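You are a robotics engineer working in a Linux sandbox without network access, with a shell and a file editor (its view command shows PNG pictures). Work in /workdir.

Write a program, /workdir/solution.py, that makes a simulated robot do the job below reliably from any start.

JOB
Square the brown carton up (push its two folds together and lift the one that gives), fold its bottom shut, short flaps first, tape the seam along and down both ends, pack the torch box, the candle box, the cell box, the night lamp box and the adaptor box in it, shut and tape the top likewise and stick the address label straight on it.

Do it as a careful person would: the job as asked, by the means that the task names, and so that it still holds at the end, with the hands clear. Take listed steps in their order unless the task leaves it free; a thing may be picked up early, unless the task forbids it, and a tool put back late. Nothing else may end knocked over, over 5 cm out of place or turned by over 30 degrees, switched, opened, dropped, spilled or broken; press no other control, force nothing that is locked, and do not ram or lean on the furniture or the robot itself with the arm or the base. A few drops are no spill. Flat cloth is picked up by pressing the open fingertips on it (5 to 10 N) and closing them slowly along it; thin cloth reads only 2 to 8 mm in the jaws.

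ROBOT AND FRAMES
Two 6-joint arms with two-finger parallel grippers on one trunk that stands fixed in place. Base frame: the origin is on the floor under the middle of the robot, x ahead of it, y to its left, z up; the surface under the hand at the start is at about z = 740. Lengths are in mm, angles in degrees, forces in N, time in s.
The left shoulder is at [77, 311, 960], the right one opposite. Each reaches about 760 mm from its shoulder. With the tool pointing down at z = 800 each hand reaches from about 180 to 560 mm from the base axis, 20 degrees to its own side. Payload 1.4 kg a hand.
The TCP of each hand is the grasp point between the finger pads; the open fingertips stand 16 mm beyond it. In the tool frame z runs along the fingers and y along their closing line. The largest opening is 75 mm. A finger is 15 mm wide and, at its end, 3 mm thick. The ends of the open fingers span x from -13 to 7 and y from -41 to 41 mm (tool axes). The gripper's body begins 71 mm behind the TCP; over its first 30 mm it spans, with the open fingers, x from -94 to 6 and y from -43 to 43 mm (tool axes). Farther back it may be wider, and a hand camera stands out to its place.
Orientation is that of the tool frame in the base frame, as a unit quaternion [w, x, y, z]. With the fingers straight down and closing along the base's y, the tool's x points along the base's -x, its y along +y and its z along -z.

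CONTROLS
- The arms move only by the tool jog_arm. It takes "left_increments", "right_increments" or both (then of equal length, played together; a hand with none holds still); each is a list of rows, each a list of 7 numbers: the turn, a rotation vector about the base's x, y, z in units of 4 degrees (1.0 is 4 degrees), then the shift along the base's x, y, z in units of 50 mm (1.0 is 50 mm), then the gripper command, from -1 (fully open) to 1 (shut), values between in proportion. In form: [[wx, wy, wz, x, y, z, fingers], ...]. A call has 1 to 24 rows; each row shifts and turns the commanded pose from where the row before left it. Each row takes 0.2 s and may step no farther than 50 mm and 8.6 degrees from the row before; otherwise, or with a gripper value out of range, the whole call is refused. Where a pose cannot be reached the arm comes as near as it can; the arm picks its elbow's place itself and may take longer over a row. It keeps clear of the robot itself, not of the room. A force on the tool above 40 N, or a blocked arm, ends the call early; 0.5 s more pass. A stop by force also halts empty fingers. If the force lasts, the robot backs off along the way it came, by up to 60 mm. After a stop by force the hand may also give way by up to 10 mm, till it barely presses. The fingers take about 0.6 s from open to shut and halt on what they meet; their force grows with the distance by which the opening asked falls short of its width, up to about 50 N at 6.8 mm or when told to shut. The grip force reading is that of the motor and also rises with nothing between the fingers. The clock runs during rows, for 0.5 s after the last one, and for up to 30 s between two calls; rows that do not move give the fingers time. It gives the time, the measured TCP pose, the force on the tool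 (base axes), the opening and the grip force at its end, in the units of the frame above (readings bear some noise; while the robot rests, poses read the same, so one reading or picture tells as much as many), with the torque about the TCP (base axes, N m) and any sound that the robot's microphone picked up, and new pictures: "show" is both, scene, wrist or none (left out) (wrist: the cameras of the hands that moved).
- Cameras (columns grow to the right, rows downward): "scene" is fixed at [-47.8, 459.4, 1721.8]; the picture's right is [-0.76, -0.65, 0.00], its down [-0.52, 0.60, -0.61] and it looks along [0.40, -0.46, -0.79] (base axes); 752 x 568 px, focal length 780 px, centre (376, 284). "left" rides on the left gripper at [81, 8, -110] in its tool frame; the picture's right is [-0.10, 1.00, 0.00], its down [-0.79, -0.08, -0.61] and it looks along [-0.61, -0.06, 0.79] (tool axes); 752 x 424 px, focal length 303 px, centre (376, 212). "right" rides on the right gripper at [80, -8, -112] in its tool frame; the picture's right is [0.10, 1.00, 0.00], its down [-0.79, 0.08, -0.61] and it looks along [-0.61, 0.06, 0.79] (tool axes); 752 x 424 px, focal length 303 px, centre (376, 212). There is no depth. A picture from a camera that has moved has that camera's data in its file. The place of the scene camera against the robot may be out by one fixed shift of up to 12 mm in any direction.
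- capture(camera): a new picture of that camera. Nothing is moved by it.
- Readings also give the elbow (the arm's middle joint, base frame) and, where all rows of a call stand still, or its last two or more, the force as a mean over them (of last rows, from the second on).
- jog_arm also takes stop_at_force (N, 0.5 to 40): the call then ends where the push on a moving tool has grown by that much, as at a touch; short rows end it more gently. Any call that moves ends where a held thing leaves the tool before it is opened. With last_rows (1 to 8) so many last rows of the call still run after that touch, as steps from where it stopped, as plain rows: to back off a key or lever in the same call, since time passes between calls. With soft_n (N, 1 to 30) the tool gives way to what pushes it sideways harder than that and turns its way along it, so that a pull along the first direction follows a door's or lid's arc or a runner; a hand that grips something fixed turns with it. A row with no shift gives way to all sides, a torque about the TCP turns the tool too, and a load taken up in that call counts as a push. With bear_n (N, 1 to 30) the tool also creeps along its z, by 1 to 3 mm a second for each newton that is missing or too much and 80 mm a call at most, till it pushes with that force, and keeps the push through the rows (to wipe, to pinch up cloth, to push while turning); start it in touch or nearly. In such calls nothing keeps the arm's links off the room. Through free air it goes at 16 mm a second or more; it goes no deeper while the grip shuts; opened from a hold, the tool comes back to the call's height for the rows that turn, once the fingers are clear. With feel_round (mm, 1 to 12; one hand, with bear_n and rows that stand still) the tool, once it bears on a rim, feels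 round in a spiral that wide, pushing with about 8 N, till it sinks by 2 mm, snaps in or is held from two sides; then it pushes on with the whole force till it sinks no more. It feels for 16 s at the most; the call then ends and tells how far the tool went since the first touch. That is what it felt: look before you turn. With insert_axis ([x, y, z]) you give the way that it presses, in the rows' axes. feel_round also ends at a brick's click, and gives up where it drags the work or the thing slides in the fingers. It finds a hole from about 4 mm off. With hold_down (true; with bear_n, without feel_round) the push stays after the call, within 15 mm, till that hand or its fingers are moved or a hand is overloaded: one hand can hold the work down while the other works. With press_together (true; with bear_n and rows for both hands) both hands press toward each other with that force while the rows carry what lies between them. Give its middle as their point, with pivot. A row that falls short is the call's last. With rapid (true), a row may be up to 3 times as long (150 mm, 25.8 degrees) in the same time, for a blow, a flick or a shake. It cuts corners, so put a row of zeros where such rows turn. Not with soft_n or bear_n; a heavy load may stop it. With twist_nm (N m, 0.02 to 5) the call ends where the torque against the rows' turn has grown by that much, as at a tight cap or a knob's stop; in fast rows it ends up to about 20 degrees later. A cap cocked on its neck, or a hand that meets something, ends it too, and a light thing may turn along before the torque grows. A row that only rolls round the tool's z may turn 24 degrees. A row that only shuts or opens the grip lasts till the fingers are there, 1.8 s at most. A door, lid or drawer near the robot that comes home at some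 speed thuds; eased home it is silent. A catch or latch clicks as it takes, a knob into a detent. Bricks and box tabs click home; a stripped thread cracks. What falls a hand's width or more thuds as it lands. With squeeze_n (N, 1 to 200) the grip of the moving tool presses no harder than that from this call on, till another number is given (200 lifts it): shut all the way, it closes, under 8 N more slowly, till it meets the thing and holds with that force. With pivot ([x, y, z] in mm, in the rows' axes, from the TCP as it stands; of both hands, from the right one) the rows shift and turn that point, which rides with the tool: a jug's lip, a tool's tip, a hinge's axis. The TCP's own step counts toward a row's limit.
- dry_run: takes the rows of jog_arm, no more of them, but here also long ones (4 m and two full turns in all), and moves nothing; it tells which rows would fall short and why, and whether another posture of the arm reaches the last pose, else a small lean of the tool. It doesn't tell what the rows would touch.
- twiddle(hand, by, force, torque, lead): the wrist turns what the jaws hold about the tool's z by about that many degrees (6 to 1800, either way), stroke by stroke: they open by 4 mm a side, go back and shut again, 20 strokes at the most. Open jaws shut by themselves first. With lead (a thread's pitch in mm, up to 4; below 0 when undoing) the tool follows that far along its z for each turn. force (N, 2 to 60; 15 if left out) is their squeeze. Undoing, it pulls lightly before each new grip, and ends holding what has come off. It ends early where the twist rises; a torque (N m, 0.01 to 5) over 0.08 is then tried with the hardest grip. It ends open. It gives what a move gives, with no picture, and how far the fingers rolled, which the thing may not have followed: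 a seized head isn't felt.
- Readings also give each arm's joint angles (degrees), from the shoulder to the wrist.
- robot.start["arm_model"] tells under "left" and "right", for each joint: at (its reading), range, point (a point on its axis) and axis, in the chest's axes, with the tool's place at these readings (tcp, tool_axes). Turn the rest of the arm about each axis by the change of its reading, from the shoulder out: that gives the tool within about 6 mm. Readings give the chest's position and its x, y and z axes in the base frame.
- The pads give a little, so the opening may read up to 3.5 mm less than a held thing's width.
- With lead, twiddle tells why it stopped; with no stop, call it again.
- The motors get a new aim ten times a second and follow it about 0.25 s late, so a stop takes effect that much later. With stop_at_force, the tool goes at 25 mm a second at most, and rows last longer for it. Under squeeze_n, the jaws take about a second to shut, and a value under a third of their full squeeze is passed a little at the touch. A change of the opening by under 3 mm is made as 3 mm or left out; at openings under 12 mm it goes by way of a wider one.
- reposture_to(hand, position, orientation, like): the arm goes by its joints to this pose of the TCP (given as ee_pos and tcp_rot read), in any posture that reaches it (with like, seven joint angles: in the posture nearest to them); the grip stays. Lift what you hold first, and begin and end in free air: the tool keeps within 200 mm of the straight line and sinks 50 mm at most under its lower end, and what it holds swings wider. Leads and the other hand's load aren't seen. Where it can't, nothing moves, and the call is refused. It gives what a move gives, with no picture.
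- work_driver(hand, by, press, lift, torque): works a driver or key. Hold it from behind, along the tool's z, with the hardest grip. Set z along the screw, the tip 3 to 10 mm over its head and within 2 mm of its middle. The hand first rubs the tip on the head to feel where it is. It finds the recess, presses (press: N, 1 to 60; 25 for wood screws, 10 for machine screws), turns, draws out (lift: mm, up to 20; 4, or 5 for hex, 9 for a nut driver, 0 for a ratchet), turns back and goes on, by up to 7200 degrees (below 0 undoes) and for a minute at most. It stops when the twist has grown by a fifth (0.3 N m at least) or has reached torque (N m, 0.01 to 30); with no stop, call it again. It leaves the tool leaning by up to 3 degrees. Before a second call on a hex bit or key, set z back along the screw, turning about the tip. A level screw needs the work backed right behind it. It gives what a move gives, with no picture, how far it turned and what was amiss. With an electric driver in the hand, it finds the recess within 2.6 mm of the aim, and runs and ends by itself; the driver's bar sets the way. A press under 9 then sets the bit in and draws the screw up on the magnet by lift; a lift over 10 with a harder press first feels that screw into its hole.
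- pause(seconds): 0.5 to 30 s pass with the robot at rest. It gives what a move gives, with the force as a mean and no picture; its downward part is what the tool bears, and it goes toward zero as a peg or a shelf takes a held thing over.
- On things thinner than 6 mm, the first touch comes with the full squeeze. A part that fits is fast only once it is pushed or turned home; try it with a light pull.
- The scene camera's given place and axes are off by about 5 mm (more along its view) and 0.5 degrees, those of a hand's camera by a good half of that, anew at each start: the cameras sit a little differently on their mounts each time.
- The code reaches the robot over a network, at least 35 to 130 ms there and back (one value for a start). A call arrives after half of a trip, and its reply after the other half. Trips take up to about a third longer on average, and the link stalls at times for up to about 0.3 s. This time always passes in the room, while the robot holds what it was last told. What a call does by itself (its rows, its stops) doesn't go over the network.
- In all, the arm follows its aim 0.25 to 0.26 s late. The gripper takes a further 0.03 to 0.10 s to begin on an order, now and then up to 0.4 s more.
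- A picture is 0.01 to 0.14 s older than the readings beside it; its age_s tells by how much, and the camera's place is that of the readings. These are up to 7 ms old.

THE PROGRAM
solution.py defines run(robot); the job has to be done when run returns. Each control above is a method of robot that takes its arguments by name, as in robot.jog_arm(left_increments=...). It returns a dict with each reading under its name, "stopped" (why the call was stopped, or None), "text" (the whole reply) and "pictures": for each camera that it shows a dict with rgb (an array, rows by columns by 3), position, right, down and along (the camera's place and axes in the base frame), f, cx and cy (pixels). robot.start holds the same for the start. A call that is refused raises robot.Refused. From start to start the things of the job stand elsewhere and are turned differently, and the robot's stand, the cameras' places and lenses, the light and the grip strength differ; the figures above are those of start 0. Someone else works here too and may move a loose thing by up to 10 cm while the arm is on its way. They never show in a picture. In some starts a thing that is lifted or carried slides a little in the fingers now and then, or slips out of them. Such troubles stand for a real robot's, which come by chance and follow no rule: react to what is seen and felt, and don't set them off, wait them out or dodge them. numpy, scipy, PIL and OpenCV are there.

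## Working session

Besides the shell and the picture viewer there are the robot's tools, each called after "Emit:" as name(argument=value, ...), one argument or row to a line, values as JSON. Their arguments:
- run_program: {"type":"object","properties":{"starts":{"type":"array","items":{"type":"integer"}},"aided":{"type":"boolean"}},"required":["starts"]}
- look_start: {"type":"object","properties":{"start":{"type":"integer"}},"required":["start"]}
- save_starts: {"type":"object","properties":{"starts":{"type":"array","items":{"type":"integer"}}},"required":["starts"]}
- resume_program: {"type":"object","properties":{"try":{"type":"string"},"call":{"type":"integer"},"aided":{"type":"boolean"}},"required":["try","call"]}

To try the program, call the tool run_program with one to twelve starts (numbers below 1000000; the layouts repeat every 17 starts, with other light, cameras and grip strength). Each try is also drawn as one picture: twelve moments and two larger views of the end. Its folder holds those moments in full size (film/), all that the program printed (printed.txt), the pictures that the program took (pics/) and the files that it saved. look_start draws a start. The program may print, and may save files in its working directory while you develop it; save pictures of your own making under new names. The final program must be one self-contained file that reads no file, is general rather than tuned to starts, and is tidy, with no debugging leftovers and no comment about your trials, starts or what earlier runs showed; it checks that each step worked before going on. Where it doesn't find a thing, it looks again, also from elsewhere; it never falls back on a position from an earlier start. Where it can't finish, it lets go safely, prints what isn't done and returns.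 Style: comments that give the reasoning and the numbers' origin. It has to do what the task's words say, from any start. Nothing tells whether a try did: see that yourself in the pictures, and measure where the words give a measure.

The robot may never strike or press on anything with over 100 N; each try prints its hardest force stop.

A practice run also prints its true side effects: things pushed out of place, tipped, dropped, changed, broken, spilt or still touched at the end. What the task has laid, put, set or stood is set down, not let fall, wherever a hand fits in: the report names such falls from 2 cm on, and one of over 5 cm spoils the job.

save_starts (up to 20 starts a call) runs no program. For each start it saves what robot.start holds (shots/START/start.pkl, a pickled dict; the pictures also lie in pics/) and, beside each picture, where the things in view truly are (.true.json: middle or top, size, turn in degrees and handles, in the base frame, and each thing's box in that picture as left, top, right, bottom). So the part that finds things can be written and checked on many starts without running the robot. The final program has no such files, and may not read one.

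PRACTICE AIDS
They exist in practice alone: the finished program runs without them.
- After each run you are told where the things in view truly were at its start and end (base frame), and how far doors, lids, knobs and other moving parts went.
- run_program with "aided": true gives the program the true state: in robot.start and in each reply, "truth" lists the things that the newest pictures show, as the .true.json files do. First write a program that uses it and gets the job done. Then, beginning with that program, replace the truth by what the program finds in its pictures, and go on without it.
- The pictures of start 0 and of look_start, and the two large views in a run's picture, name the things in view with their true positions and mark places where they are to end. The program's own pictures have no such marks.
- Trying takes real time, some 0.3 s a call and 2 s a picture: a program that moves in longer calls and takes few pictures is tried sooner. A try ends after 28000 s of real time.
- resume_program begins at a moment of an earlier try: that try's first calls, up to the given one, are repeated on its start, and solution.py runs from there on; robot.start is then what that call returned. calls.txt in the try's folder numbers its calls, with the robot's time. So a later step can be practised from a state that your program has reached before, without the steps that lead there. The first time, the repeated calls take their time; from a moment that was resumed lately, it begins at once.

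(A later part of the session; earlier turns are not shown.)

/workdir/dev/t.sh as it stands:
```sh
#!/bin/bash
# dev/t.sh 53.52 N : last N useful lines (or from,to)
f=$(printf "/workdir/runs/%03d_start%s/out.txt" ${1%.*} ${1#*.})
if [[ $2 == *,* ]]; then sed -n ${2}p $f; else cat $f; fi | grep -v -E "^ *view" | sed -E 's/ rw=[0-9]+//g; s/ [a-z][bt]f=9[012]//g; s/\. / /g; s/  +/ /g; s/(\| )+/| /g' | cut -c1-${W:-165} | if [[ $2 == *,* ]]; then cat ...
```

```bash
cd /workdir; for a in "90 262,272" "95 262,276"; do set -- $a; echo "--- $1"; W=140 dev/t.sh 64.$1 $2; done; echo --- 62.84; W=140 dev/t.sh 62.84 221,229; echo --- 101;  W=140 dev/t.sh 64.101 12,186 | grep -v "^ width"
```

```text
--- 90
 see #478 adaptor box 0.91 [612 61 760.] 80.3 err [2 1 0.] 0.4 tilt 0
 plan reach the adaptor box [-10 52.7 17.9 -1.3 550.6 357 -1.3] risk 0.64
 why | |
 by left 0
 see #481 adaptor box 0.92 [609 57 760.] -100.0 err [-1 -3 0.] 0.1 tilt 0
 width 56.6
!! TROUBLE the adaptor box was missed
 #487 [455, 109, 792] yaw -26.0 tilt 90 lw=87
 see #495 carton 0.95 [427 42 791.] -26.3 c 92.1 [-2 -0 0 2.] err [ 1 -0 -1.] | [454, 107, 792] yaw -26.0 tilt 90 lw=87
--- 95
 see #495 cell box 0.91 [667 14 752.] -29.0 err [4 2 0.] 1.1 tilt 0
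 plan reach the cell box [-10 48.5 -7.9 -3.9 333 -96.8 -6.3] risk 0.95
 why risk150:-97 | |
 by right 90
 see #499 cell box 0.94 [662 15 752.] 60.2 err [-1 4 0.] 0.3 tilt 0
 width 50.8
 plan pack the cell box [ 20 2.6 12 -10.8 -5.2 -3.7 0.9 8.2 18.8] risk 2.03
 why rim:7 wall:-2 wall:2 | rim:5 wall:1 rim:7 wall:3 rim:3 rim:6 | |
 see #513 cell box 0.91 [335 -97 752.] -7.7 err [-0 -0 0.] 0.4 tilt 0
 width 0.0
!! TROUBLE the cell box was missed
 #519 [410, -13, 792] yaw 151.0 tilt 90 ltf=-2 lw=87
--- 62.84
 see #421 candle box 0.91 [589 174 755.] -26.6 err [1 5 0.] 0.5 tilt 0
 plan reach the candle box [ -6.5 27.6 -15 -9.8 418.2 -61.6 -20 ] risk 1.69
 why risk150:-62 | finger:-0 | |
 by left 0
 see #424 candle box 0.84 [590 168 755.] -26.9 err [ 2 -0 0.] 0.2 tilt 0
 width 52.3
!! TROUBLE the candle box was missed
 #430 [419, 34, 792] yaw 155.0 tilt 90 lw=87
--- 101
== 0 squaring the carton call 43 t=64 cpu=12
 see #48 carton 0.98 [ 516 -190 746.] -89.7 c 1.8 [0 0 0 0.] err [-2 -0 -0.] | [510, -115, 742] yaw -90.0 tilt 0 lw=2
 plan stand the carton [452.7 -34.7 -39.9] risk 0.45
 why | |
 plan square up [ 17 -3.3 20.5 20.3 -39.9] risk 0.03
 see #53 carton 0.96 [ 515 -190 747.] -89.6 c 2.4 [0 1 0 1.] err [-3 -0 0.] | [510, -115, 742] yaw -90.0 tilt 0 lw=2
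 slid [-122.9 19.9 13.1]
 pin 2.4 7.0 2.2 8.4
 #63 [511, -115, 742] yaw -90.0 tilt 0 lw=2
 slid [-122.1 18.2 15.2]
 pin 2.4 4.5 3.1 9.2
 #72 [511, -115, 742] yaw -90.0 tilt 0 lw=2
 slid [-125.7 19.5 3.9]
 pin 2.4 2.0 -0.4 -0.5
 #81 [514, -116, 742] yaw -91.0 tilt 0 lw=2
!! TROUBLE the lower layer could not be pinned
 #83 [514, -116, 742] yaw -91.0 tilt 0 lw=2
 see #93 carton 0.98 [ 518 -191 746.] -90.9 c 1.6 [0 0 0 0.] err [-1 0 -0.] | [514, -116, 742] yaw -91.0 tilt 0 lw=2
 plan stand the carton [452.3 -31.5 -39.4] risk 0.45
 why risk10:15 | |
 plan reach the candle box [ 6.6 30.4 3.4 2.6 553.3 165.9 -8.5] risk 0.21
 by left 0
 see #97 candle box 0.59 [577 162 755.] -73.7 err [-16 27 0.] 0.1 tilt 0
 see #100 candle box 0.93 [592 136 755.] -74.2 err [-1 1 0.] -0.4 tilt 0
!! TROUBLE the candle box has been moved
 #101 [514, -116, 742] yaw -91.0 tilt 0 lw=2
 see #108 carton 0.96 [ 518 -191 746.] -90.9 c 1.9 [0 0 0 0.] err [-2 0 -0.] | [514, -116, 742] yaw -91.0 tilt 0 lw=2
 plan stand the carton [452.9 -32.1 -39.6] risk 0.45
 why risk10:15 | |
 plan reach the candle box [ 1.8 30.1 2.8 2.7 569.9 170.2 -0.7] risk 0.20
 by left 0
 see #112 candle box 0.55 [581 155 755.] -73.9 err [-11 20 0.] -0.1 tilt 0
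 see #115 candle box 0.90 [593 137 755.] -74.3 err [1 1 0.] -0.4 tilt 0
!! TROUBLE the candle box has been moved
 #116 [514, -116, 742] yaw -91.0 tilt 0 lw=2
 see #123 carton 0.97 [ 519 -192 745.] -91.1 c 1.5 [0 0 0 0.] err [-1 -2 -0.] | [514, -116, 742] yaw -91.0 tilt 0 lw=2
 plan stand the carton [453.2 -30.3 -39.8] risk 0.45
 why risk10:15 | |
 plan reach the candle box [ 3.2 27.9 4.6 0.2 568.7 170.5 -1.3] risk 0.20
 by left 0
 see #127 candle box 0.83 [594 138 755.] -74.0 err [1 2 0.] -0.1 tilt 0
 plan square up [ 17 -2.9 20.8 20.2 -40.7] risk 0.03
 see #146 carton 0.97 [ 522 -190 746.] -91.0 c 1.6 [0 1 0 2.] err [3 0 1.] | [514, -116, 742] yaw -91.0 tilt 0 lw=2
 slid [-124.5 19.6 9.4]
 pin 2.2 7.0 0.4 3.1
 #156 [516, -115, 742] yaw -92.0 tilt 0 lw=2
 table 2.2 [ 0.7 -1.5 5.8]
 meet [ 0.8 -3.3 1.2] [ 4.1 -2.6 -1.6]
 meet [ 0.1 -4.2 0.8] [-2 -2.7 3.3]
 13 [ 5 -10 -1.] 41.9 [ 1 -5 -1.] 2.5
 25 [ 8 -11 -6.] 41.9 [ 3 -8 -3.] 2.6
 36 [ 4 1 -1.] 41.5 [ 4 -6 -1.] 3.2
 #171 [520, -109, 742] yaw -91.0 tilt 0 lw=34
 see #180 carton 0.98 [ 525 -184 756.] -90.2 c 9.4 [0 0 0 0.] err [-1 -1 -0.] | [519, -109, 742] yaw -90.0 tilt 0 lw=9
 plan stand the carton [453.3 -34.4 -39.8] risk 0.45
 why risk10:15 | |
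 plan reach the adaptor box [-10 49 8.9 3.2 434 174.9 -34.8] risk 1.34
 why risk150:175 risk4:1 | |
 by right 90
 see #184 adaptor box 0.91 [698 -35 760.] -11.4 err [-0 1 0.] -0.5 tilt 0
 plan square up [ 18 13.9 0 13.4 -21.2] risk 0.04
 see #200 carton 0.94 [ 526 -182 757.] -90.1 c 9.9 [-1 2 -0 2.] err [0 1 0.] | [519, -109, 742] yaw -90.0 tilt 0 lw=9
 22 [-3 6 6.] 43.1 [ 4 -12 1.] 2.5
 35 [-2 3 4.] 43.7 [ 2 -10 2.] 2.0
 48 [-1 1 6.] 44.0 [ 1 -8 3.] 2.0
 61 [-0 -5 -7.] 45.0 [ 2 -10 6.] 2.0
 74 [ 0 -6 -17.] 54.9 [ -3 -13 7.] 2.7
 87 [ 4 -8 -24.] 67.3 [ -2 -16 12.] 4.4
 100 [ 8 -10 -36.] 75.0 [ -2 -21 21.] 6.0
 #215 [524, -100, 763] yaw -88.0 tilt 11 lw=61
 >> 217 heard: thud
 >> 217 stopped in row 8 (right hand): the held thing left the tool; the commanded pose is now the measured one
!! TROUBLE stopped in row 8 (right hand): the held thing left the tool; the commanded pose is now the measured one
 #220 [534, 41, 772] yaw -102.0 tilt 13 lw=20
 see #229 carton 0.57 [523 -34 746.] -103.1 c 1.7 [0 0 0 0.] err [ 2 3 -23.] | [531, 36, 765] yaw -103.0 tilt 12 lw=13
 see #234 carton 0.96 [524 -37 766.] -102.7 c 13.6 [0 0 0 0.] err [ 3 1 -2.] | [531, 36, 765] yaw -103.0 tilt 12 lw=13
 plan stand the carton [452.4 -32.1 -39.9] risk 0.45
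 why | |
 plan reach the adaptor box [ -0.9 24.1 0.3 -0.7 383.7 161.4 -57.7] risk 0.55
 why risk10:15 risk150:161 | |
 by left 0
 see #238 adaptor box 0.91 [439 176 760.] -35.7 err [-1 2 0.] 0.1 tilt 0
 >> 243 heard: thud
 plan square up [ 15.4 9.8 0 3.9 -20.6] risk 0.03
 see #255 carton 0.58 [516 -19 769.] -103.8 c 15.0 [-0 1 -1 2.] err [-13 28 21.] | [541, 26, 742] yaw -105.0 tilt 0 lw=11
 26 [-9 26 8.] 41.9 [-2 -1 -2.] 2.5
 see #274 carton 0.58 [523 -1 766.] -104.8 c 14.0 [0 0 0 0.] err [ 3 15 21.] | [532, 57, 742] yaw -106.0 tilt 0 lw=10
 see #279 carton 0.96 [519 -13 758.] -105.4 c 10.7 [0 0 0 0.] err [0 1 0.] | [532, 57, 742] yaw -106.0 tilt 0 lw=10
 plan stand the carton [452.9 -37 -39.9] risk 0.45
 why | |
 plan reach the candle box [ -1.9 30.4 -12.2 -0.5 654.8 217.4 12.4] risk 2.95
 why risk10:5 risk8:-1 risk150:217 | risk10:-0 | risk10:4
 by left 0
 see #283 candle box 0.89 [579 186 755.] -14.3 err [-0 1 0.] -0.5 tilt 0
 see #286 candle box 0.90 [579 189 755.] -14.0 err [0 3 0.] -0.1 tilt 0
!! TROUBLE the candle box has been moved
 #287 [532, 57, 742] yaw -106.0 tilt 0 lw=10
 see #294 carton 0.94 [518 -12 757.] -105.4 c 10.4 [0 0 0 0.] err [-1 2 0.] | [532, 57, 742] yaw -106.0 tilt 0 lw=10
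 plan stand the carton [453 -34.7 -39.8] risk 0.45
 why risk10:15 | |
 plan reach the candle box [ 8.6 33.6 -4.4 11 652.7 216.4 10.9] risk 3.69
 why risk10:5 risk8:-1 risk150:216 | finger:0 | risk10:-2 | risk10:4
 by left 0
 see #298 candle box 0.91 [580 189 755.] -13.9 err [0 4 0.] -0.1 tilt 0
 plan reach the cell box [ -7.3 44.9 10.5 7.3 363.8 93.6 47.6] risk 6.79
 why risk10:-5 risk8:-7 risk8:-3 risk150:94 | finger:2 palm:5 | risk10:14 | risk10:10
 plan drag the cell box [ 3.8 3.9 -5.3 51.8] risk 1.86
 why risk25:11 pair:2 risk70:-3 | |
 see #324 cell box 0.93 [718 148 752.] -31.4 err [ 1 -0 0.] -0.6 tilt 0
 plan reach the cell box [ -4.9 47.7 11.5 11.8 366 93 12.3] risk 6.79
 why risk10:-3 risk8:-4 risk8:-8 risk150:93 | palm:5 | finger:3 | risk10:6
 plan drag the cell box [ 1.3 5.8 -5.9 52.3] risk 1.87
 why risk25:10 pair:2 risk70:0 | |
 see #337 cell box 0.90 [718 149 752.] -31.1 err [1 1 0.] -0.2 tilt 0
 plan reach the cell box [ -5.7 47.4 9.6 12 365.5 93.9 11.7] risk 6.79
 why risk10:-3 risk8:-4 risk8:-7 risk150:94 | finger:3 | risk10:7
!! TROUBLE no room to reach the cell box
 #338 [530, 57, 742] yaw -104.0 tilt 0 lw=9
 see #345 carton 0.95 [519 -14 756.] -103.9 c 9.2 [0 0 0 0.] err [0 1 0.] | [530, 57, 742] yaw -104.0 tilt 0 lw=9
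 plan stand the carton [453.1 -35.5 -40 ] risk 0.45
 why | |
 plan reach the candle box [ -2.1 40 0.3 -3.1 672.8 220.8 22.9] risk 2.82
 why risk8:-1 risk150:221 | finger:3 risk10:-4 | risk10:5
 by left 0
 see #349 candle box 0.82 [653 215 755.] 21.4 err [2 4 0.] 0.2 tilt 0
 see #352 candle box 0.86 [652 213 755.] 21.1 err [1 2 0.] -0.1 tilt 0
 plan reach the cell box [ 5.2 48.8 10.9 4.9 365.8 95.1 50.1] risk 6.16
 why risk10:-6 risk8:-4 risk8:-2 risk150:95 | palm:4 | joint:5 | risk10:12 | risk10:6
 plan drag the cell box [ 5.1 8 -13.9 52.7] risk 1.67
 why risk25:13 pair:3 risk70:-3 | |
 see #378 cell box 0.89 [719 148 752.] -31.4 err [ 3 -1 0.] -0.6 tilt 0
 plan reach the cell box [ -4.2 46.8 11 6.5 364.5 95 48.1] risk 6.28
 why risk10:-6 risk8:-6 risk8:-1 risk150:95 | palm:5 | risk10:10
 plan drag the cell box [ 3.8 9.9 -14.6 53.8] risk 1.66
 why risk25:13 pair:4 risk70:-1 | |
 see #389 cell box 0.91 [718 148 752.] -31.2 err [ 2 -0 0.] -0.4 tilt 0
 plan reach the cell box [ -2.5 49.1 6.9 10.1 367.1 92.8 11.2] risk 6.26
 why risk10:-1 risk8:-3 risk8:-8 risk150:93 | finger:1 | risk10:7
!! TROUBLE no room to reach the cell box
 #390 [530, 57, 742] yaw -104.0 tilt 0 lw=9
 #393 [530, 57, 742] yaw -104.0 tilt 0 lw=9
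END 0 squaring the carton: no room to reach the cell box
```

```bash
cd /workdir; ls; wc -l src/*; cat src/z_run.py
```

```text
__pycache__
dev
old
pics
runs
shots
solution.py
src
start0
   131 src/a_geometry.py
   126 src/b_arm.py
   181 src/c_motion.py
   228 src/d_things.py
   195 src/e_plan.py
   312 src/f_vision.py
   283 src/g_watch.py
   697 src/h_carton.py
   316 src/i_tape.py
   178 src/j_pack.py
    90 src/k_label.py
    75 src/z_run.py
  2812 total
# ---------------------------------------------------------------------------------------------
# The job.
# ---------------------------------------------------------------------------------------------

# What is to be done, by which step, and how often that may be begun.
STEPS = [("squaring the carton", square_up, 7),
         ("standing it up", stand_up, 5),
         ("folding its bottom", fold_bottom, 4),
         ("taping its bottom", tape_seam, 6),
         ("putting the gun aside", park_gun, 4),
         ("turning the carton over", turn_over, 6),
         *[("packing the " + name, partial(pack_box, name), 6) for name in BOXES],
         ("folding the top", fold_top, 4),
         ("taping the top", tape_seam, 6),
         ("putting the gun aside", park_gun, 4),
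         ("putting the gun back", return_gun, 4),
         ("taking the label", take_label, 4),
         ("laying the label on", lay_label, 3),
         ("pressing the label down", press_label, 2)]


def free_hand(bot, hand):
    """Lay down what a hand still holds, and draw it out of the work."""
    arm = bot.arm[hand]
    bot.relax(hand)
    if arm.held and arm.width > 8:
        if arm.holds == "gun":
            put_gun(bot, bot.picked_from)
        else:
            bot.travel(hand, raised(45) @ bot.picked_from @ inverse(arm.held.pose), 150)
            put_box(bot, hand, bot.picked_from, FULL_OPENING)
    elif arm.held:      # it has slipped out, and lies somewhere below
        bot.release(hand)
    elif arm.width > arm.opening + 0.4 and arm.holds != "label":    # it pinches a flap
        bot.fingers(hand, min(arm.width + 25, FULL_OPENING), rows=5)
    bot.move({hand: [arm.pose, raised(25) @ arm.pose @ raised(-35)]})


def let_go(bot):
    """After a trouble, bring both hands to rest. They may be stopped again on the way."""
    for attempt in range(4):
        try:
            for hand in HANDS:
                if bot.arm[hand].held or origin(bot.arm[hand].pose)[2] < TABLE + 300:
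                    free_hand(bot, hand)
            return bot.rest(*HANDS[::(-1) ** attempt])
        except Trouble as trouble:
            log("!! TROUBLE in let_go", trouble)  # DEBUG
            if attempt == 3:
                raise trouble


def perform(bot, step, attempts):
    """Each step begins by looking, so it can be begun again from wherever it went wrong."""
    bot.elbow_room = 0.0
    for attempt in range(attempts):
        try:
            return step(bot, attempt)
        except Trouble as trouble:
            log("!! TROUBLE", trouble); peek(bot)  # DEBUG
            let_go(bot)
            if attempt == attempts - 1:
                raise


def run(robot):
    bot, left_to_do = Watcher(robot), list(STEPS)
    try:
        perform(bot, Watcher.survey, 3)
        while left_to_do:
            perform(bot, *left_to_do[0][1:])
            left_to_do.pop(0)
        bot.rest(*HANDS)
    except (Trouble, robot.Refused) as trouble:
        print("Stopped: %s. Not done: %s." % (trouble, "; ".join(name for name, *_ in left_to_do) or "nothing"))
```

```bash
cd /workdir; cat src/j_pack.py; cat src/e_plan.py
```

```text
# ---------------------------------------------------------------------------------------------
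# Packing. The boxes go in two lanes toward the far end, which leaves the near flap room to be
# creased. A slot is a box's place along and across the carton and the height of what it lies on.
# ---------------------------------------------------------------------------------------------

SLOTS = dict(zip(BOXES, ((38, -35, 0), (37, 32, 0), (-4, 31, 30), (55, -31, 38), (70, 31, 30))))
FLOOR = 8.5 - DEPTH / 2 - 1.5   # two layers of flaps, from the carton's middle
RELEASE = 8.0                   # there is room for the fingers to open by this much
GENTLY = 12.0                   # newtons; enough for a box, and too little to dent it


def box_grip(box, along, lean, tilt=0, askew=0):
    """The hand on a box, in the box's frame. The fingertips go 20 mm down its sides at most."""
    height = box.size[2]
    level = np.maximum(height - 20, 7 + span(box) / 2 * np.abs(sin(tilt)))
    return shift(along, 0, level - height / 2) @ rz(askew) @ rx(tilt) @ ry(-lean) @ DOWN @ raised(-TIP)


def span(box):
    """How wide the hand opens for a box."""
    return min(box.size[1] + 22, FULL_OPENING)


def faced(box, hand, turn=0):
    """The same box, described with its x turned by 0 or 90 degrees and pointing away from the arm."""
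    pose = box.pose @ rz(turn)
    turn += 180 * (pose[:2, 0] @ (origin(pose) - ARM_BASE[hand])[:2] < 0)
    return box.reframed(rz(turn))


def at_and_over(tool):
    """The pose of a grip, and the one from which it is approached."""
    return tool, raised(25) @ tool @ raised(-25)


def pick_box(bot, hand, name, grip):
    arm = bot.arm[hand]
    bot.hover(hand, name, lambda box: at_and_over(box.pose @ grip)[1], span(bot.things[name]))
    box = bot.things[name]
    tool = box.pose @ grip
    bot.settle({hand: tool})
    width = bot.fingers(hand, 0, GENTLY, rows=7)
    log("  width", width)  # DEBUG
    if abs(width - box.size[1]) > 6:
        raise Trouble("the %s was missed" % name)
    box.pose = tool @ shift(0, origin(inverse(tool) @ arm.pose)[1], 0) @ inverse(grip)
    bot.take(hand, name)
    bot.move({hand: at_and_over(tool)[1]}, learn=0.7)


def put_box(bot, hand, pose, opening):
    tool = pose @ inverse(bot.arm[hand].held.pose)
    bot.settle({hand: raised(12) @ tool}, 2.5)
    bot.move({hand: raised(-3) @ tool}, speed=30)
    if origin(bot.arm[hand].pose - tool)[2] > 18:       # the lowest box is 24 mm high
        raise Trouble("the %s does not go down" % bot.arm[hand].holds)
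    bot.release(hand, opening)


def plan_box_move(bot, name, room, lean):
    """The hand, the turn of the box's axes, the grip and the spot for `move_box`."""
    others, lying = bot.blocks(name), bot.things[name]

    def spots(rows):
        return shift(rows[..., 4], rows[..., 5], TABLE + lying.size[2] / 2) @ rz(rows[..., 6])

    def risk(hand, turn, rows):
        box = faced(lying, hand, turn)
        grip, spot = box_grip(box, *rows.T[:4]), spots(rows) @ rz(turn)
        balls = move_balls(spot, fill(box.parts, 30))
        total = nearness(gaps(balls, others).min(-1), 10) + nearness(bot.table_margin(balls[..., :3]), 8)
        total = total + nearness(gap_between(balls, room), 8) + 0.2 * nearness(rows[:, 5], 150)
        total = total + 0.1 * (((rows[:, :4] / (30, 100, 10, 10)) ** 2).sum(-1) + abs(turn) / 45)
        total = total + nearness(span(box) - box.size[1] - 8, 4)    # a finger may land on a box this wide
        for tool in at_and_over(box.pose @ grip) + at_and_over(spot @ grip):
            total = total + 0.7 * bot.risk({hand: tool}, span(box), others, alone=True)
        for tool in at_and_over(spots(rows) @ box_grip(box, 0, lean)):
            total = total + 0.5 * (bot.risk({"left": tool}, span(lying), others, alone=True, margin=6)
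                                   + nearness(gap_between(move_balls(tool, PALM), room), 10))
        return total

    tilt = lying.size[2] / 2    # degrees; tilted further, the upper finger would miss the box
    bounds = (-10, 0, -tilt, -12, 230, -150, -100), (10, 60, tilt, 12, 680, 480, 60)
    options = [(hand, turn) for hand in HANDS for turn in (0, 90, -90)
               if faced(lying, hand, turn).size[1] < FULL_OPENING - 6]
    hand, turn = min(options, key=lambda option: least(partial(risk, *option), *bounds, 400, 6)[0])
    row = choose(partial(risk, hand, turn), *bounds, "reach the " + name, 600, 12)
    log("  by", hand, turn)  # DEBUG
    return hand, turn, box_grip(faced(lying, hand, turn), *row[:4]), spots(row) @ rz(turn)


def move_box(bot, name, room, lean=40):
    """Move a box away from the balls of `room`, to where the left hand can take it with this lean."""
    hand, turn, grip, spot = bot.get_at(name, partial(plan_box_move, bot, name, room, lean))
    box = bot.things[name] = faced(bot.things[name], hand, turn)
    bot.rest(OTHER[hand])
    pick_box(bot, hand, name, grip)
    bot.travel(hand, at_and_over(spot @ grip)[1], 180)
    put_box(bot, hand, spot, span(box))
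    bot.move({hand: at_and_over(spot @ grip)[1]}, speed=150)
    bot.things[name] = box.but(pose=spot).reframed(rz(-turn))
    bot.rest("right")


def way_in(carton, box, row, share):
    """The box on its way into its slot (share 0) from above the flaps (1). The row gives its tilt
    toward the middle, then how far ahead and how pitched it is at three points of the way."""
    along, across, level = SLOTS[box.name]
    weights = [np.interp(share, (0, 0.25, 0.5, 1), point) for point in np.eye(4)[1:]]
    middle = vec(along + row[..., 1:4] @ weights, across * (1 - share),
                 FLOOR + level + box.size[2] / 2 + (200 - level) * share)
    return levelled(carton.pose) @ shift(middle) @ rx(row[..., 0] * np.sign(across)) @ ry(-row[..., 4:] @ weights)


def way_in_risk(bot, box, grip, rows):
    """From palm to camera the hand is nearly as long as the carton. Brushing a wall does no harm,
    but nothing may come down on the rim."""
    carton, opening = bot.things["carton"], box.size[1] + RELEASE
    rim = [(pose @ raised(half[2]), half * (1, 1, 0)) for pose, half in (carton.panel(side, UPPER) for side in range(4))]
    total, steps = 0.03 * ((rows / (8, 40, 40, 40, 25, 25, 25)) ** 2).sum(-1), []
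    for share in np.linspace(0, 1, 13):
        at = way_in(carton, box, rows, share)
        balls = np.concatenate([move_balls(at @ grip, sparse(hand_balls(opening))),
                                move_balls(at, vec(*corners(box.parts).T, 0))], -2)
        steps.append(nearness(gaps(balls, rim).min(-1) - 4, 6) + 0.5 * nearness(gaps(balls, carton.blocks()[1::3]).min(-1), 3)
                     + 0.5 * nearness(gaps(balls, carton.blocks()[::3]).min(-1), 3))
        if share in (0, 0.5, 1):
            total = total + bot.risk({"left": at @ grip}, opening, bot.blocks("carton", box.name))
    return total + np.max(steps, 0) + np.mean(steps, 0)


def pack_box(name, bot, attempt):
    back_to_work(bot, attempt)
    bot.rest("right")
    left, low, high = bot.arm["left"], (0, -20, -30, -40, -20, -25, -25), (12, 20, 30, 40, 20, 25, 25)

    def packing(rows):
        return 0.15 * (rows[:, 0] / 30) ** 2 + way_in_risk(bot, box, box_grip(box, *rows.T[:2]), rows[:, 2:])

    def picking_too(rows):
        return packing(rows) + sum(bot.risk({"left": tool}, span(box), bot.blocks(name))
                                   for tool in at_and_over(box.pose @ box_grip(box, *rows.T[:2])))

    box = bot.things[name] = faced(bot.look(name, ["left"]), "left")
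    bounds = (-20, -15) + low, (12 + box.size[0] / 6, 42) + high
    value, row = least(packing, *bounds)
    if least(picking_too, *bounds)[0] > value + 0.5:
        move_box(bot, name, fill(bot.things["carton"].blocks(), 110), row[1])
        box = bot.things[name]
    pick_box(bot, "left", name, box_grip(box, *choose(picking_too, *bounds, "pack the " + name)[:2]))
    held = left.held

    def tools(row, *shares):
        return [way_in(bot.things["carton"], box, row, share) @ inverse(held.pose) for share in shares]

    bot.travel("left", tools(np.zeros(7), 1)[0], 180)
    bot.check_hold("left", CAMERA_ERRORS, 10)
    if not bot.glance("carton", CAMERA_ERRORS, carton_freedom(1, 3, 0)):
        bot.look("carton", ["right"], carton_freedom(1, 10, 0))
        bot.rest("right")
    row = choose(partial(way_in_risk, bot, box, inverse(held.pose)), low, high, "pack the " + name)
    bot.move({"left": tools(row, 1)}, learn=0.8)
    try:
        bot.move({"left": tools(row, 0.85, 0.7)}, learn=0.6)
        bot.move({"left": tools(row, 0.5, 0.25)})
        put_box(bot, "left", way_in(bot.things["carton"], box, row, 0), box.size[1] + RELEASE)
    except Trouble:
        if left.width > 8:
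            raise
        bot.release("left", box.size[1] + RELEASE)      # it has slipped out, into the carton
    finally:    # on any other way out, the hand would catch on the carton
        bot.relax("left")
        way_out = [tool for tool in tools(row, 0.25, 0.5, 0.75) if origin(tool - left.pose)[2] > 0]
        bot.move({"left": way_out + tools(row, 1)}, speed=100)
    del bot.things[name]
    peek(bot, "left"); log("  slot", *[(n[:3], place(inverse(bot.robot.G @ bot.things["carton"].pose), t["centre"]).round(), t["tilt"]) for n, t in bot.robot.T.items() if n == name])  # DEBUG


# ---------------------------------------------------------------------------------------------
# Planning. A step fixes where the fingertips go; how the hand leans and rolls there is searched
# for. Every near miss adds to a risk, which reaches 1 where something would touch.
# ---------------------------------------------------------------------------------------------

MOST_RISK = 4.0
STRETCHED = 34.0        # with its elbow bent by less, the arm strays from its command
DOWNWARD = vec(0, 0, -1)
FINGER_COUNT = 2 * len(FINGER)
HAND_COUNT = FINGER_COUNT + len(PALM)
UPPER_ARM = slice(HAND_COUNT, HAND_COUNT + len(ARM[0][1]))
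ARM_COUNT = HAND_COUNT + sum(len(balls) for _, balls in ARM)


def nearness(gap, scale):
    return np.exp(np.minimum(-np.asarray(gap, float) / scale, 200))


def sparse(balls):
    """Fewer balls for the fingers, enough to keep two arms apart."""
    return np.concatenate([balls[..., :FINGER_COUNT:3, :], balls[..., FINGER_COUNT:, :]], -2)


def near(blocks, balls):
    """Those of the blocks that any of the balls may come close to."""
    low, high = (f(balls[..., :3].reshape(-1, 3), 0) for f in (np.min, np.max))
    return [(pose, half) for pose, half in blocks
            if pose.ndim > 2 or norm(origin(pose) - np.clip(origin(pose), low, high)) < norm(half) + 70]


def least(risk, low, high, samples=300, rounds=7):
    """The least risk that is found between the bounds, and its row of numbers."""
    row, merit = search(lambda rows: -np.log(risk(rows) + 1e-6), low, high, samples, rounds)
    return np.exp(-merit), row


def choose(risk, low, high, what, samples=300, rounds=7):
    """The least risky row of numbers between the bounds. A poor one is searched for again."""
    found = []
    for effort in (1, 2, 3):
        found.append(least(risk, low, high, samples * effort, rounds * effort))
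        value, row = min(found, key=lambda pair: pair[0])
        if value < 0.5 * effort:
            break
    if value > 0.4 or what not in ("move the arm", "look"): log("  plan", what, row, "risk %.2f" % value)  # DEBUG
    if value > 0.4: explain(risk, row)  # DEBUG
    if value > MOST_RISK:
        raise Trouble("no room to " + what)
    return row


def touching(attitude, point, way, opening=0):
    """The pose of this attitude in which the fingertips, coming along `way`, touch the point;
    and where they do, in the tool frame."""
    attitude = shift(-origin(attitude)) @ attitude
    balls = hand_balls(opening)[[0, 2, 5, len(FINGER), len(FINGER) + 2, len(FINGER) + 5]]
    ahead = rotate(inverse(attitude), way)
    share = np.exp(ahead @ balls[:, :3].T + balls[:, 3])
    mean = share / share.sum(-1, keepdims=True) @ balls
    spot = mean[..., :3] + mean[..., 3:] * ahead
    return shift(point) @ attitude @ shift(-spot), spot


def raised(height):
    return shift(0, 0, height)


def between(start, end, share):
    """The pose that lies this share of the way from one pose to another."""
    turn = twist(np.r_[0, 0, 0, share * rotation_vector(end @ inverse(start))])
    return shift(origin(start) + share * (origin(end) - origin(start))) @ turn @ shift(-origin(start)) @ start


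class Planner(Motion):
    """Motion that keeps clear of the things on the table."""

    def __init__(self, robot):
        super().__init__(robot)
        self.things = {}
        self.picked_from = self.gun_home = self.work_pose = self.label_grip = None

    def blocks(self, *without):
        return [b for name, thing in self.things.items() if name not in without for b in thing.blocks()]

    def carried(self):
        return [(arm.pose @ pose, half) for arm in self.arm.values() if arm.held for pose, half in arm.held.blocks()]

    def balls(self, hand):
        arm = self.arm[hand]
        return arm.balls(arm.q, arm.width, arm.load)

    def arm_risk(self, balls, blocks, touched=()):
        """The risk for one arm among blocks. Only the fingers may meet those that are `touched`."""
        gap, body = gaps(balls, near(blocks, balls)), gaps(balls[..., FINGER_COUNT:, :], BODY)
        gap[..., HAND_COUNT:ARM_COUNT] -= self.elbow_room
        body[..., UPPER_ARM.start - FINGER_COUNT:UPPER_ARM.stop - FINGER_COUNT] = 100
        gap[..., FINGER_COUNT:] = np.minimum(gap[..., FINGER_COUNT:], body)
        rest = balls[..., FINGER_COUNT:ARM_COUNT, :]
        rest = np.minimum(gaps(rest, touched), rest[..., 2] - rest[..., 3] - TABLE)
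        gap[..., FINGER_COUNT:ARM_COUNT] = np.minimum(gap[..., FINGER_COUNT:ARM_COUNT], rest)
        # The scales grow with the error in where each part truly is.
        parts = np.split(gap, [FINGER_COUNT, HAND_COUNT, ARM_COUNT], -1)
        return sum(nearness(p.min(-1), scale) for p, scale in zip(parts, (2, 4, 7, 5)) if p.size)

    def refusal(self, joints, opening, pushes={}, alone=False):
        """The risk that the robot won't go there. It judges the commands, not the true poses."""
        total, balls = 0, []
        for hand, arm in self.arm.items():
            if hand in joints:
                q = joints[hand] + arm.lead(joints[hand], pushes.get(hand, NO_PUSH))
                balls.append(sparse(np.delete(arm.ideal.balls(q, opening[hand]), UPPER_ARM, -2)))
                total = total + nearness(gaps(balls[-1], BODY).min(-1) - 8, 3) + nearness(arm.ideal.spare(q), 2)
            elif not alone:
                balls.append(sparse(arm.ideal.balls(arm.ideal.joints(arm.command)[0], arm.opening)))
        return total if alone else total + nearness(gap_between(*balls), 4)

    def risk(self, tools, opening, blocks, touched=(), load={}, alone=False, margin=0, pushes={}):
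        """The risk with the hands at these poses. A hand that isn't named stays, unless `alone`."""
        opening = opening if isinstance(opening, dict) else dict.fromkeys(tools, opening)
        total, joints, balls = 0, {}, {}
        for hand, tool in tools.items():
            joints[hand], spare = self.arm[hand].joints(tool)
            balls[hand] = self.arm[hand].balls(joints[hand], opening[hand], load.get(hand)) + (0, 0, 0, margin)
            total = total + nearness(spare - 3, 3) + self.arm_risk(balls[hand], blocks, touched)
            total = total + 0.25 * above(-joints[hand][..., 2], -STRETCHED, 5)
        if not alone:
            pair = [sparse(balls[h] if h in balls else self.balls(h)) for h in HANDS]
            total = total + nearness(gap_between(*pair), 5)
        return total + self.refusal(joints, opening, pushes, alone)

    def way_to(self, hand, end):
        """Joint angles that lead to `end`: on a straight line, or bulging round what is between."""
        arm, blocks, other = self.arm[hand], self.blocks(), sparse(self.balls(OTHER[hand]))
        start, opening, load = arm.q, max(arm.width, arm.opening), arm.load
        ends = arm.balls(np.array([start, end]), opening, load)
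        count = int(np.clip(norm(ends[1] - ends[0]).max() / 25, 9, 24))
        share = (1 - cos(np.linspace(0, 180, count + 1)))[:, None] / 2

        def way(bulge):
            hump = np.sqrt(sin(180 * share))
            return start + (end - start) * share + hump * (bulge[..., None, :6] + bulge[..., None, 6:] * (2 * share - 1))

        def room(balls):
            return np.minimum(gaps(balls, near(blocks, balls)), balls[..., 2] - balls[..., 3] - TABLE)

        def risk(bulge):
            q = way(bulge)[..., 1:-1, :]
            balls = arm.balls(q, opening, load)
            # A fast arm strays by 2 cm. Near an end, where it is slow, it only has to gain room.
            wanted = np.min([np.minimum(room(at) - 6 + 0.2 * norm(balls - at), 24) for at in ends], 0)
            risks = (nearness((room(balls) - wanted).min(-1), 2.5) + self.arm_risk(balls, [])
                     + nearness(gap_between(sparse(balls), other) - min(apart - 10, 25), 4)
                     + self.refusal({hand: q}, {hand: opening}))
            return 0.5 * risks.max(-1) + 0.1 * ((bulge / most) ** 2).sum(-1)

        apart, most = gap_between(sparse(ends), other).min(), np.tile(vec(35, 45, 45, 60, 45, 60), 2)
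        if risk(0 * most) < 0.15:
            return way(0 * most)[1:]
        # Cubes make the search try small bulges most.
        row = choose(lambda rows: risk(rows**3 * most), -np.ones(12), np.ones(12), "move the arm", 150, 5)
        return way(row**3 * most)[1:]

    def travel(self, hand, goal, speed=240.0, opening=None):
        """Go to a pose through free air. Fingers that are near something only shut at the end."""
        arm = self.arm[hand]
        opening = arm.opening if opening is None else opening
        if opening > arm.opening or gaps(self.balls(hand)[:FINGER_COUNT], self.blocks()).min() > 30:
            arm.opening = opening
        for _ in range(3):
            self.relax(hand)
            done = self.follow({hand: self.way_to(hand, arm.joints(goal)[0])}, speed=speed, learn=0.7)
            if done or norm(origin(arm.pose) - origin(goal)) < 20:
                if arm.opening != opening:
                    self.fingers(hand, opening)
                return
        raise Trouble("the arm was stopped on its way")

    def take(self, hand, name, weight=NO_PUSH):
        """From now on the thing rides with the hand; `arm.held` has its pose in the tool frame."""
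        arm, thing = self.arm[hand], self.things.pop(name)
        self.picked_from = thing.pose
        arm.holds, arm.held, arm.weight = name, thing.but(pose=inverse(arm.pose) @ thing.pose), weight

    def release(self, hand, opening=FULL_OPENING):
        arm = self.arm[hand]
        self.things[arm.holds] = arm.held.but(pose=grounded(arm.held, levelled(arm.pose @ arm.held.pose)))
        arm.holds, arm.held, arm.weight = None, None, NO_PUSH
        self.fingers(hand, opening)

    def press(self, hand, touch, force, speed=60.0):
        """Bear down with the fingertips; `touch` is what `touching` gives."""
        self.move({hand: touch[0]}, {hand: (vec(0, 0, -force), touch[1])}, speed)
```

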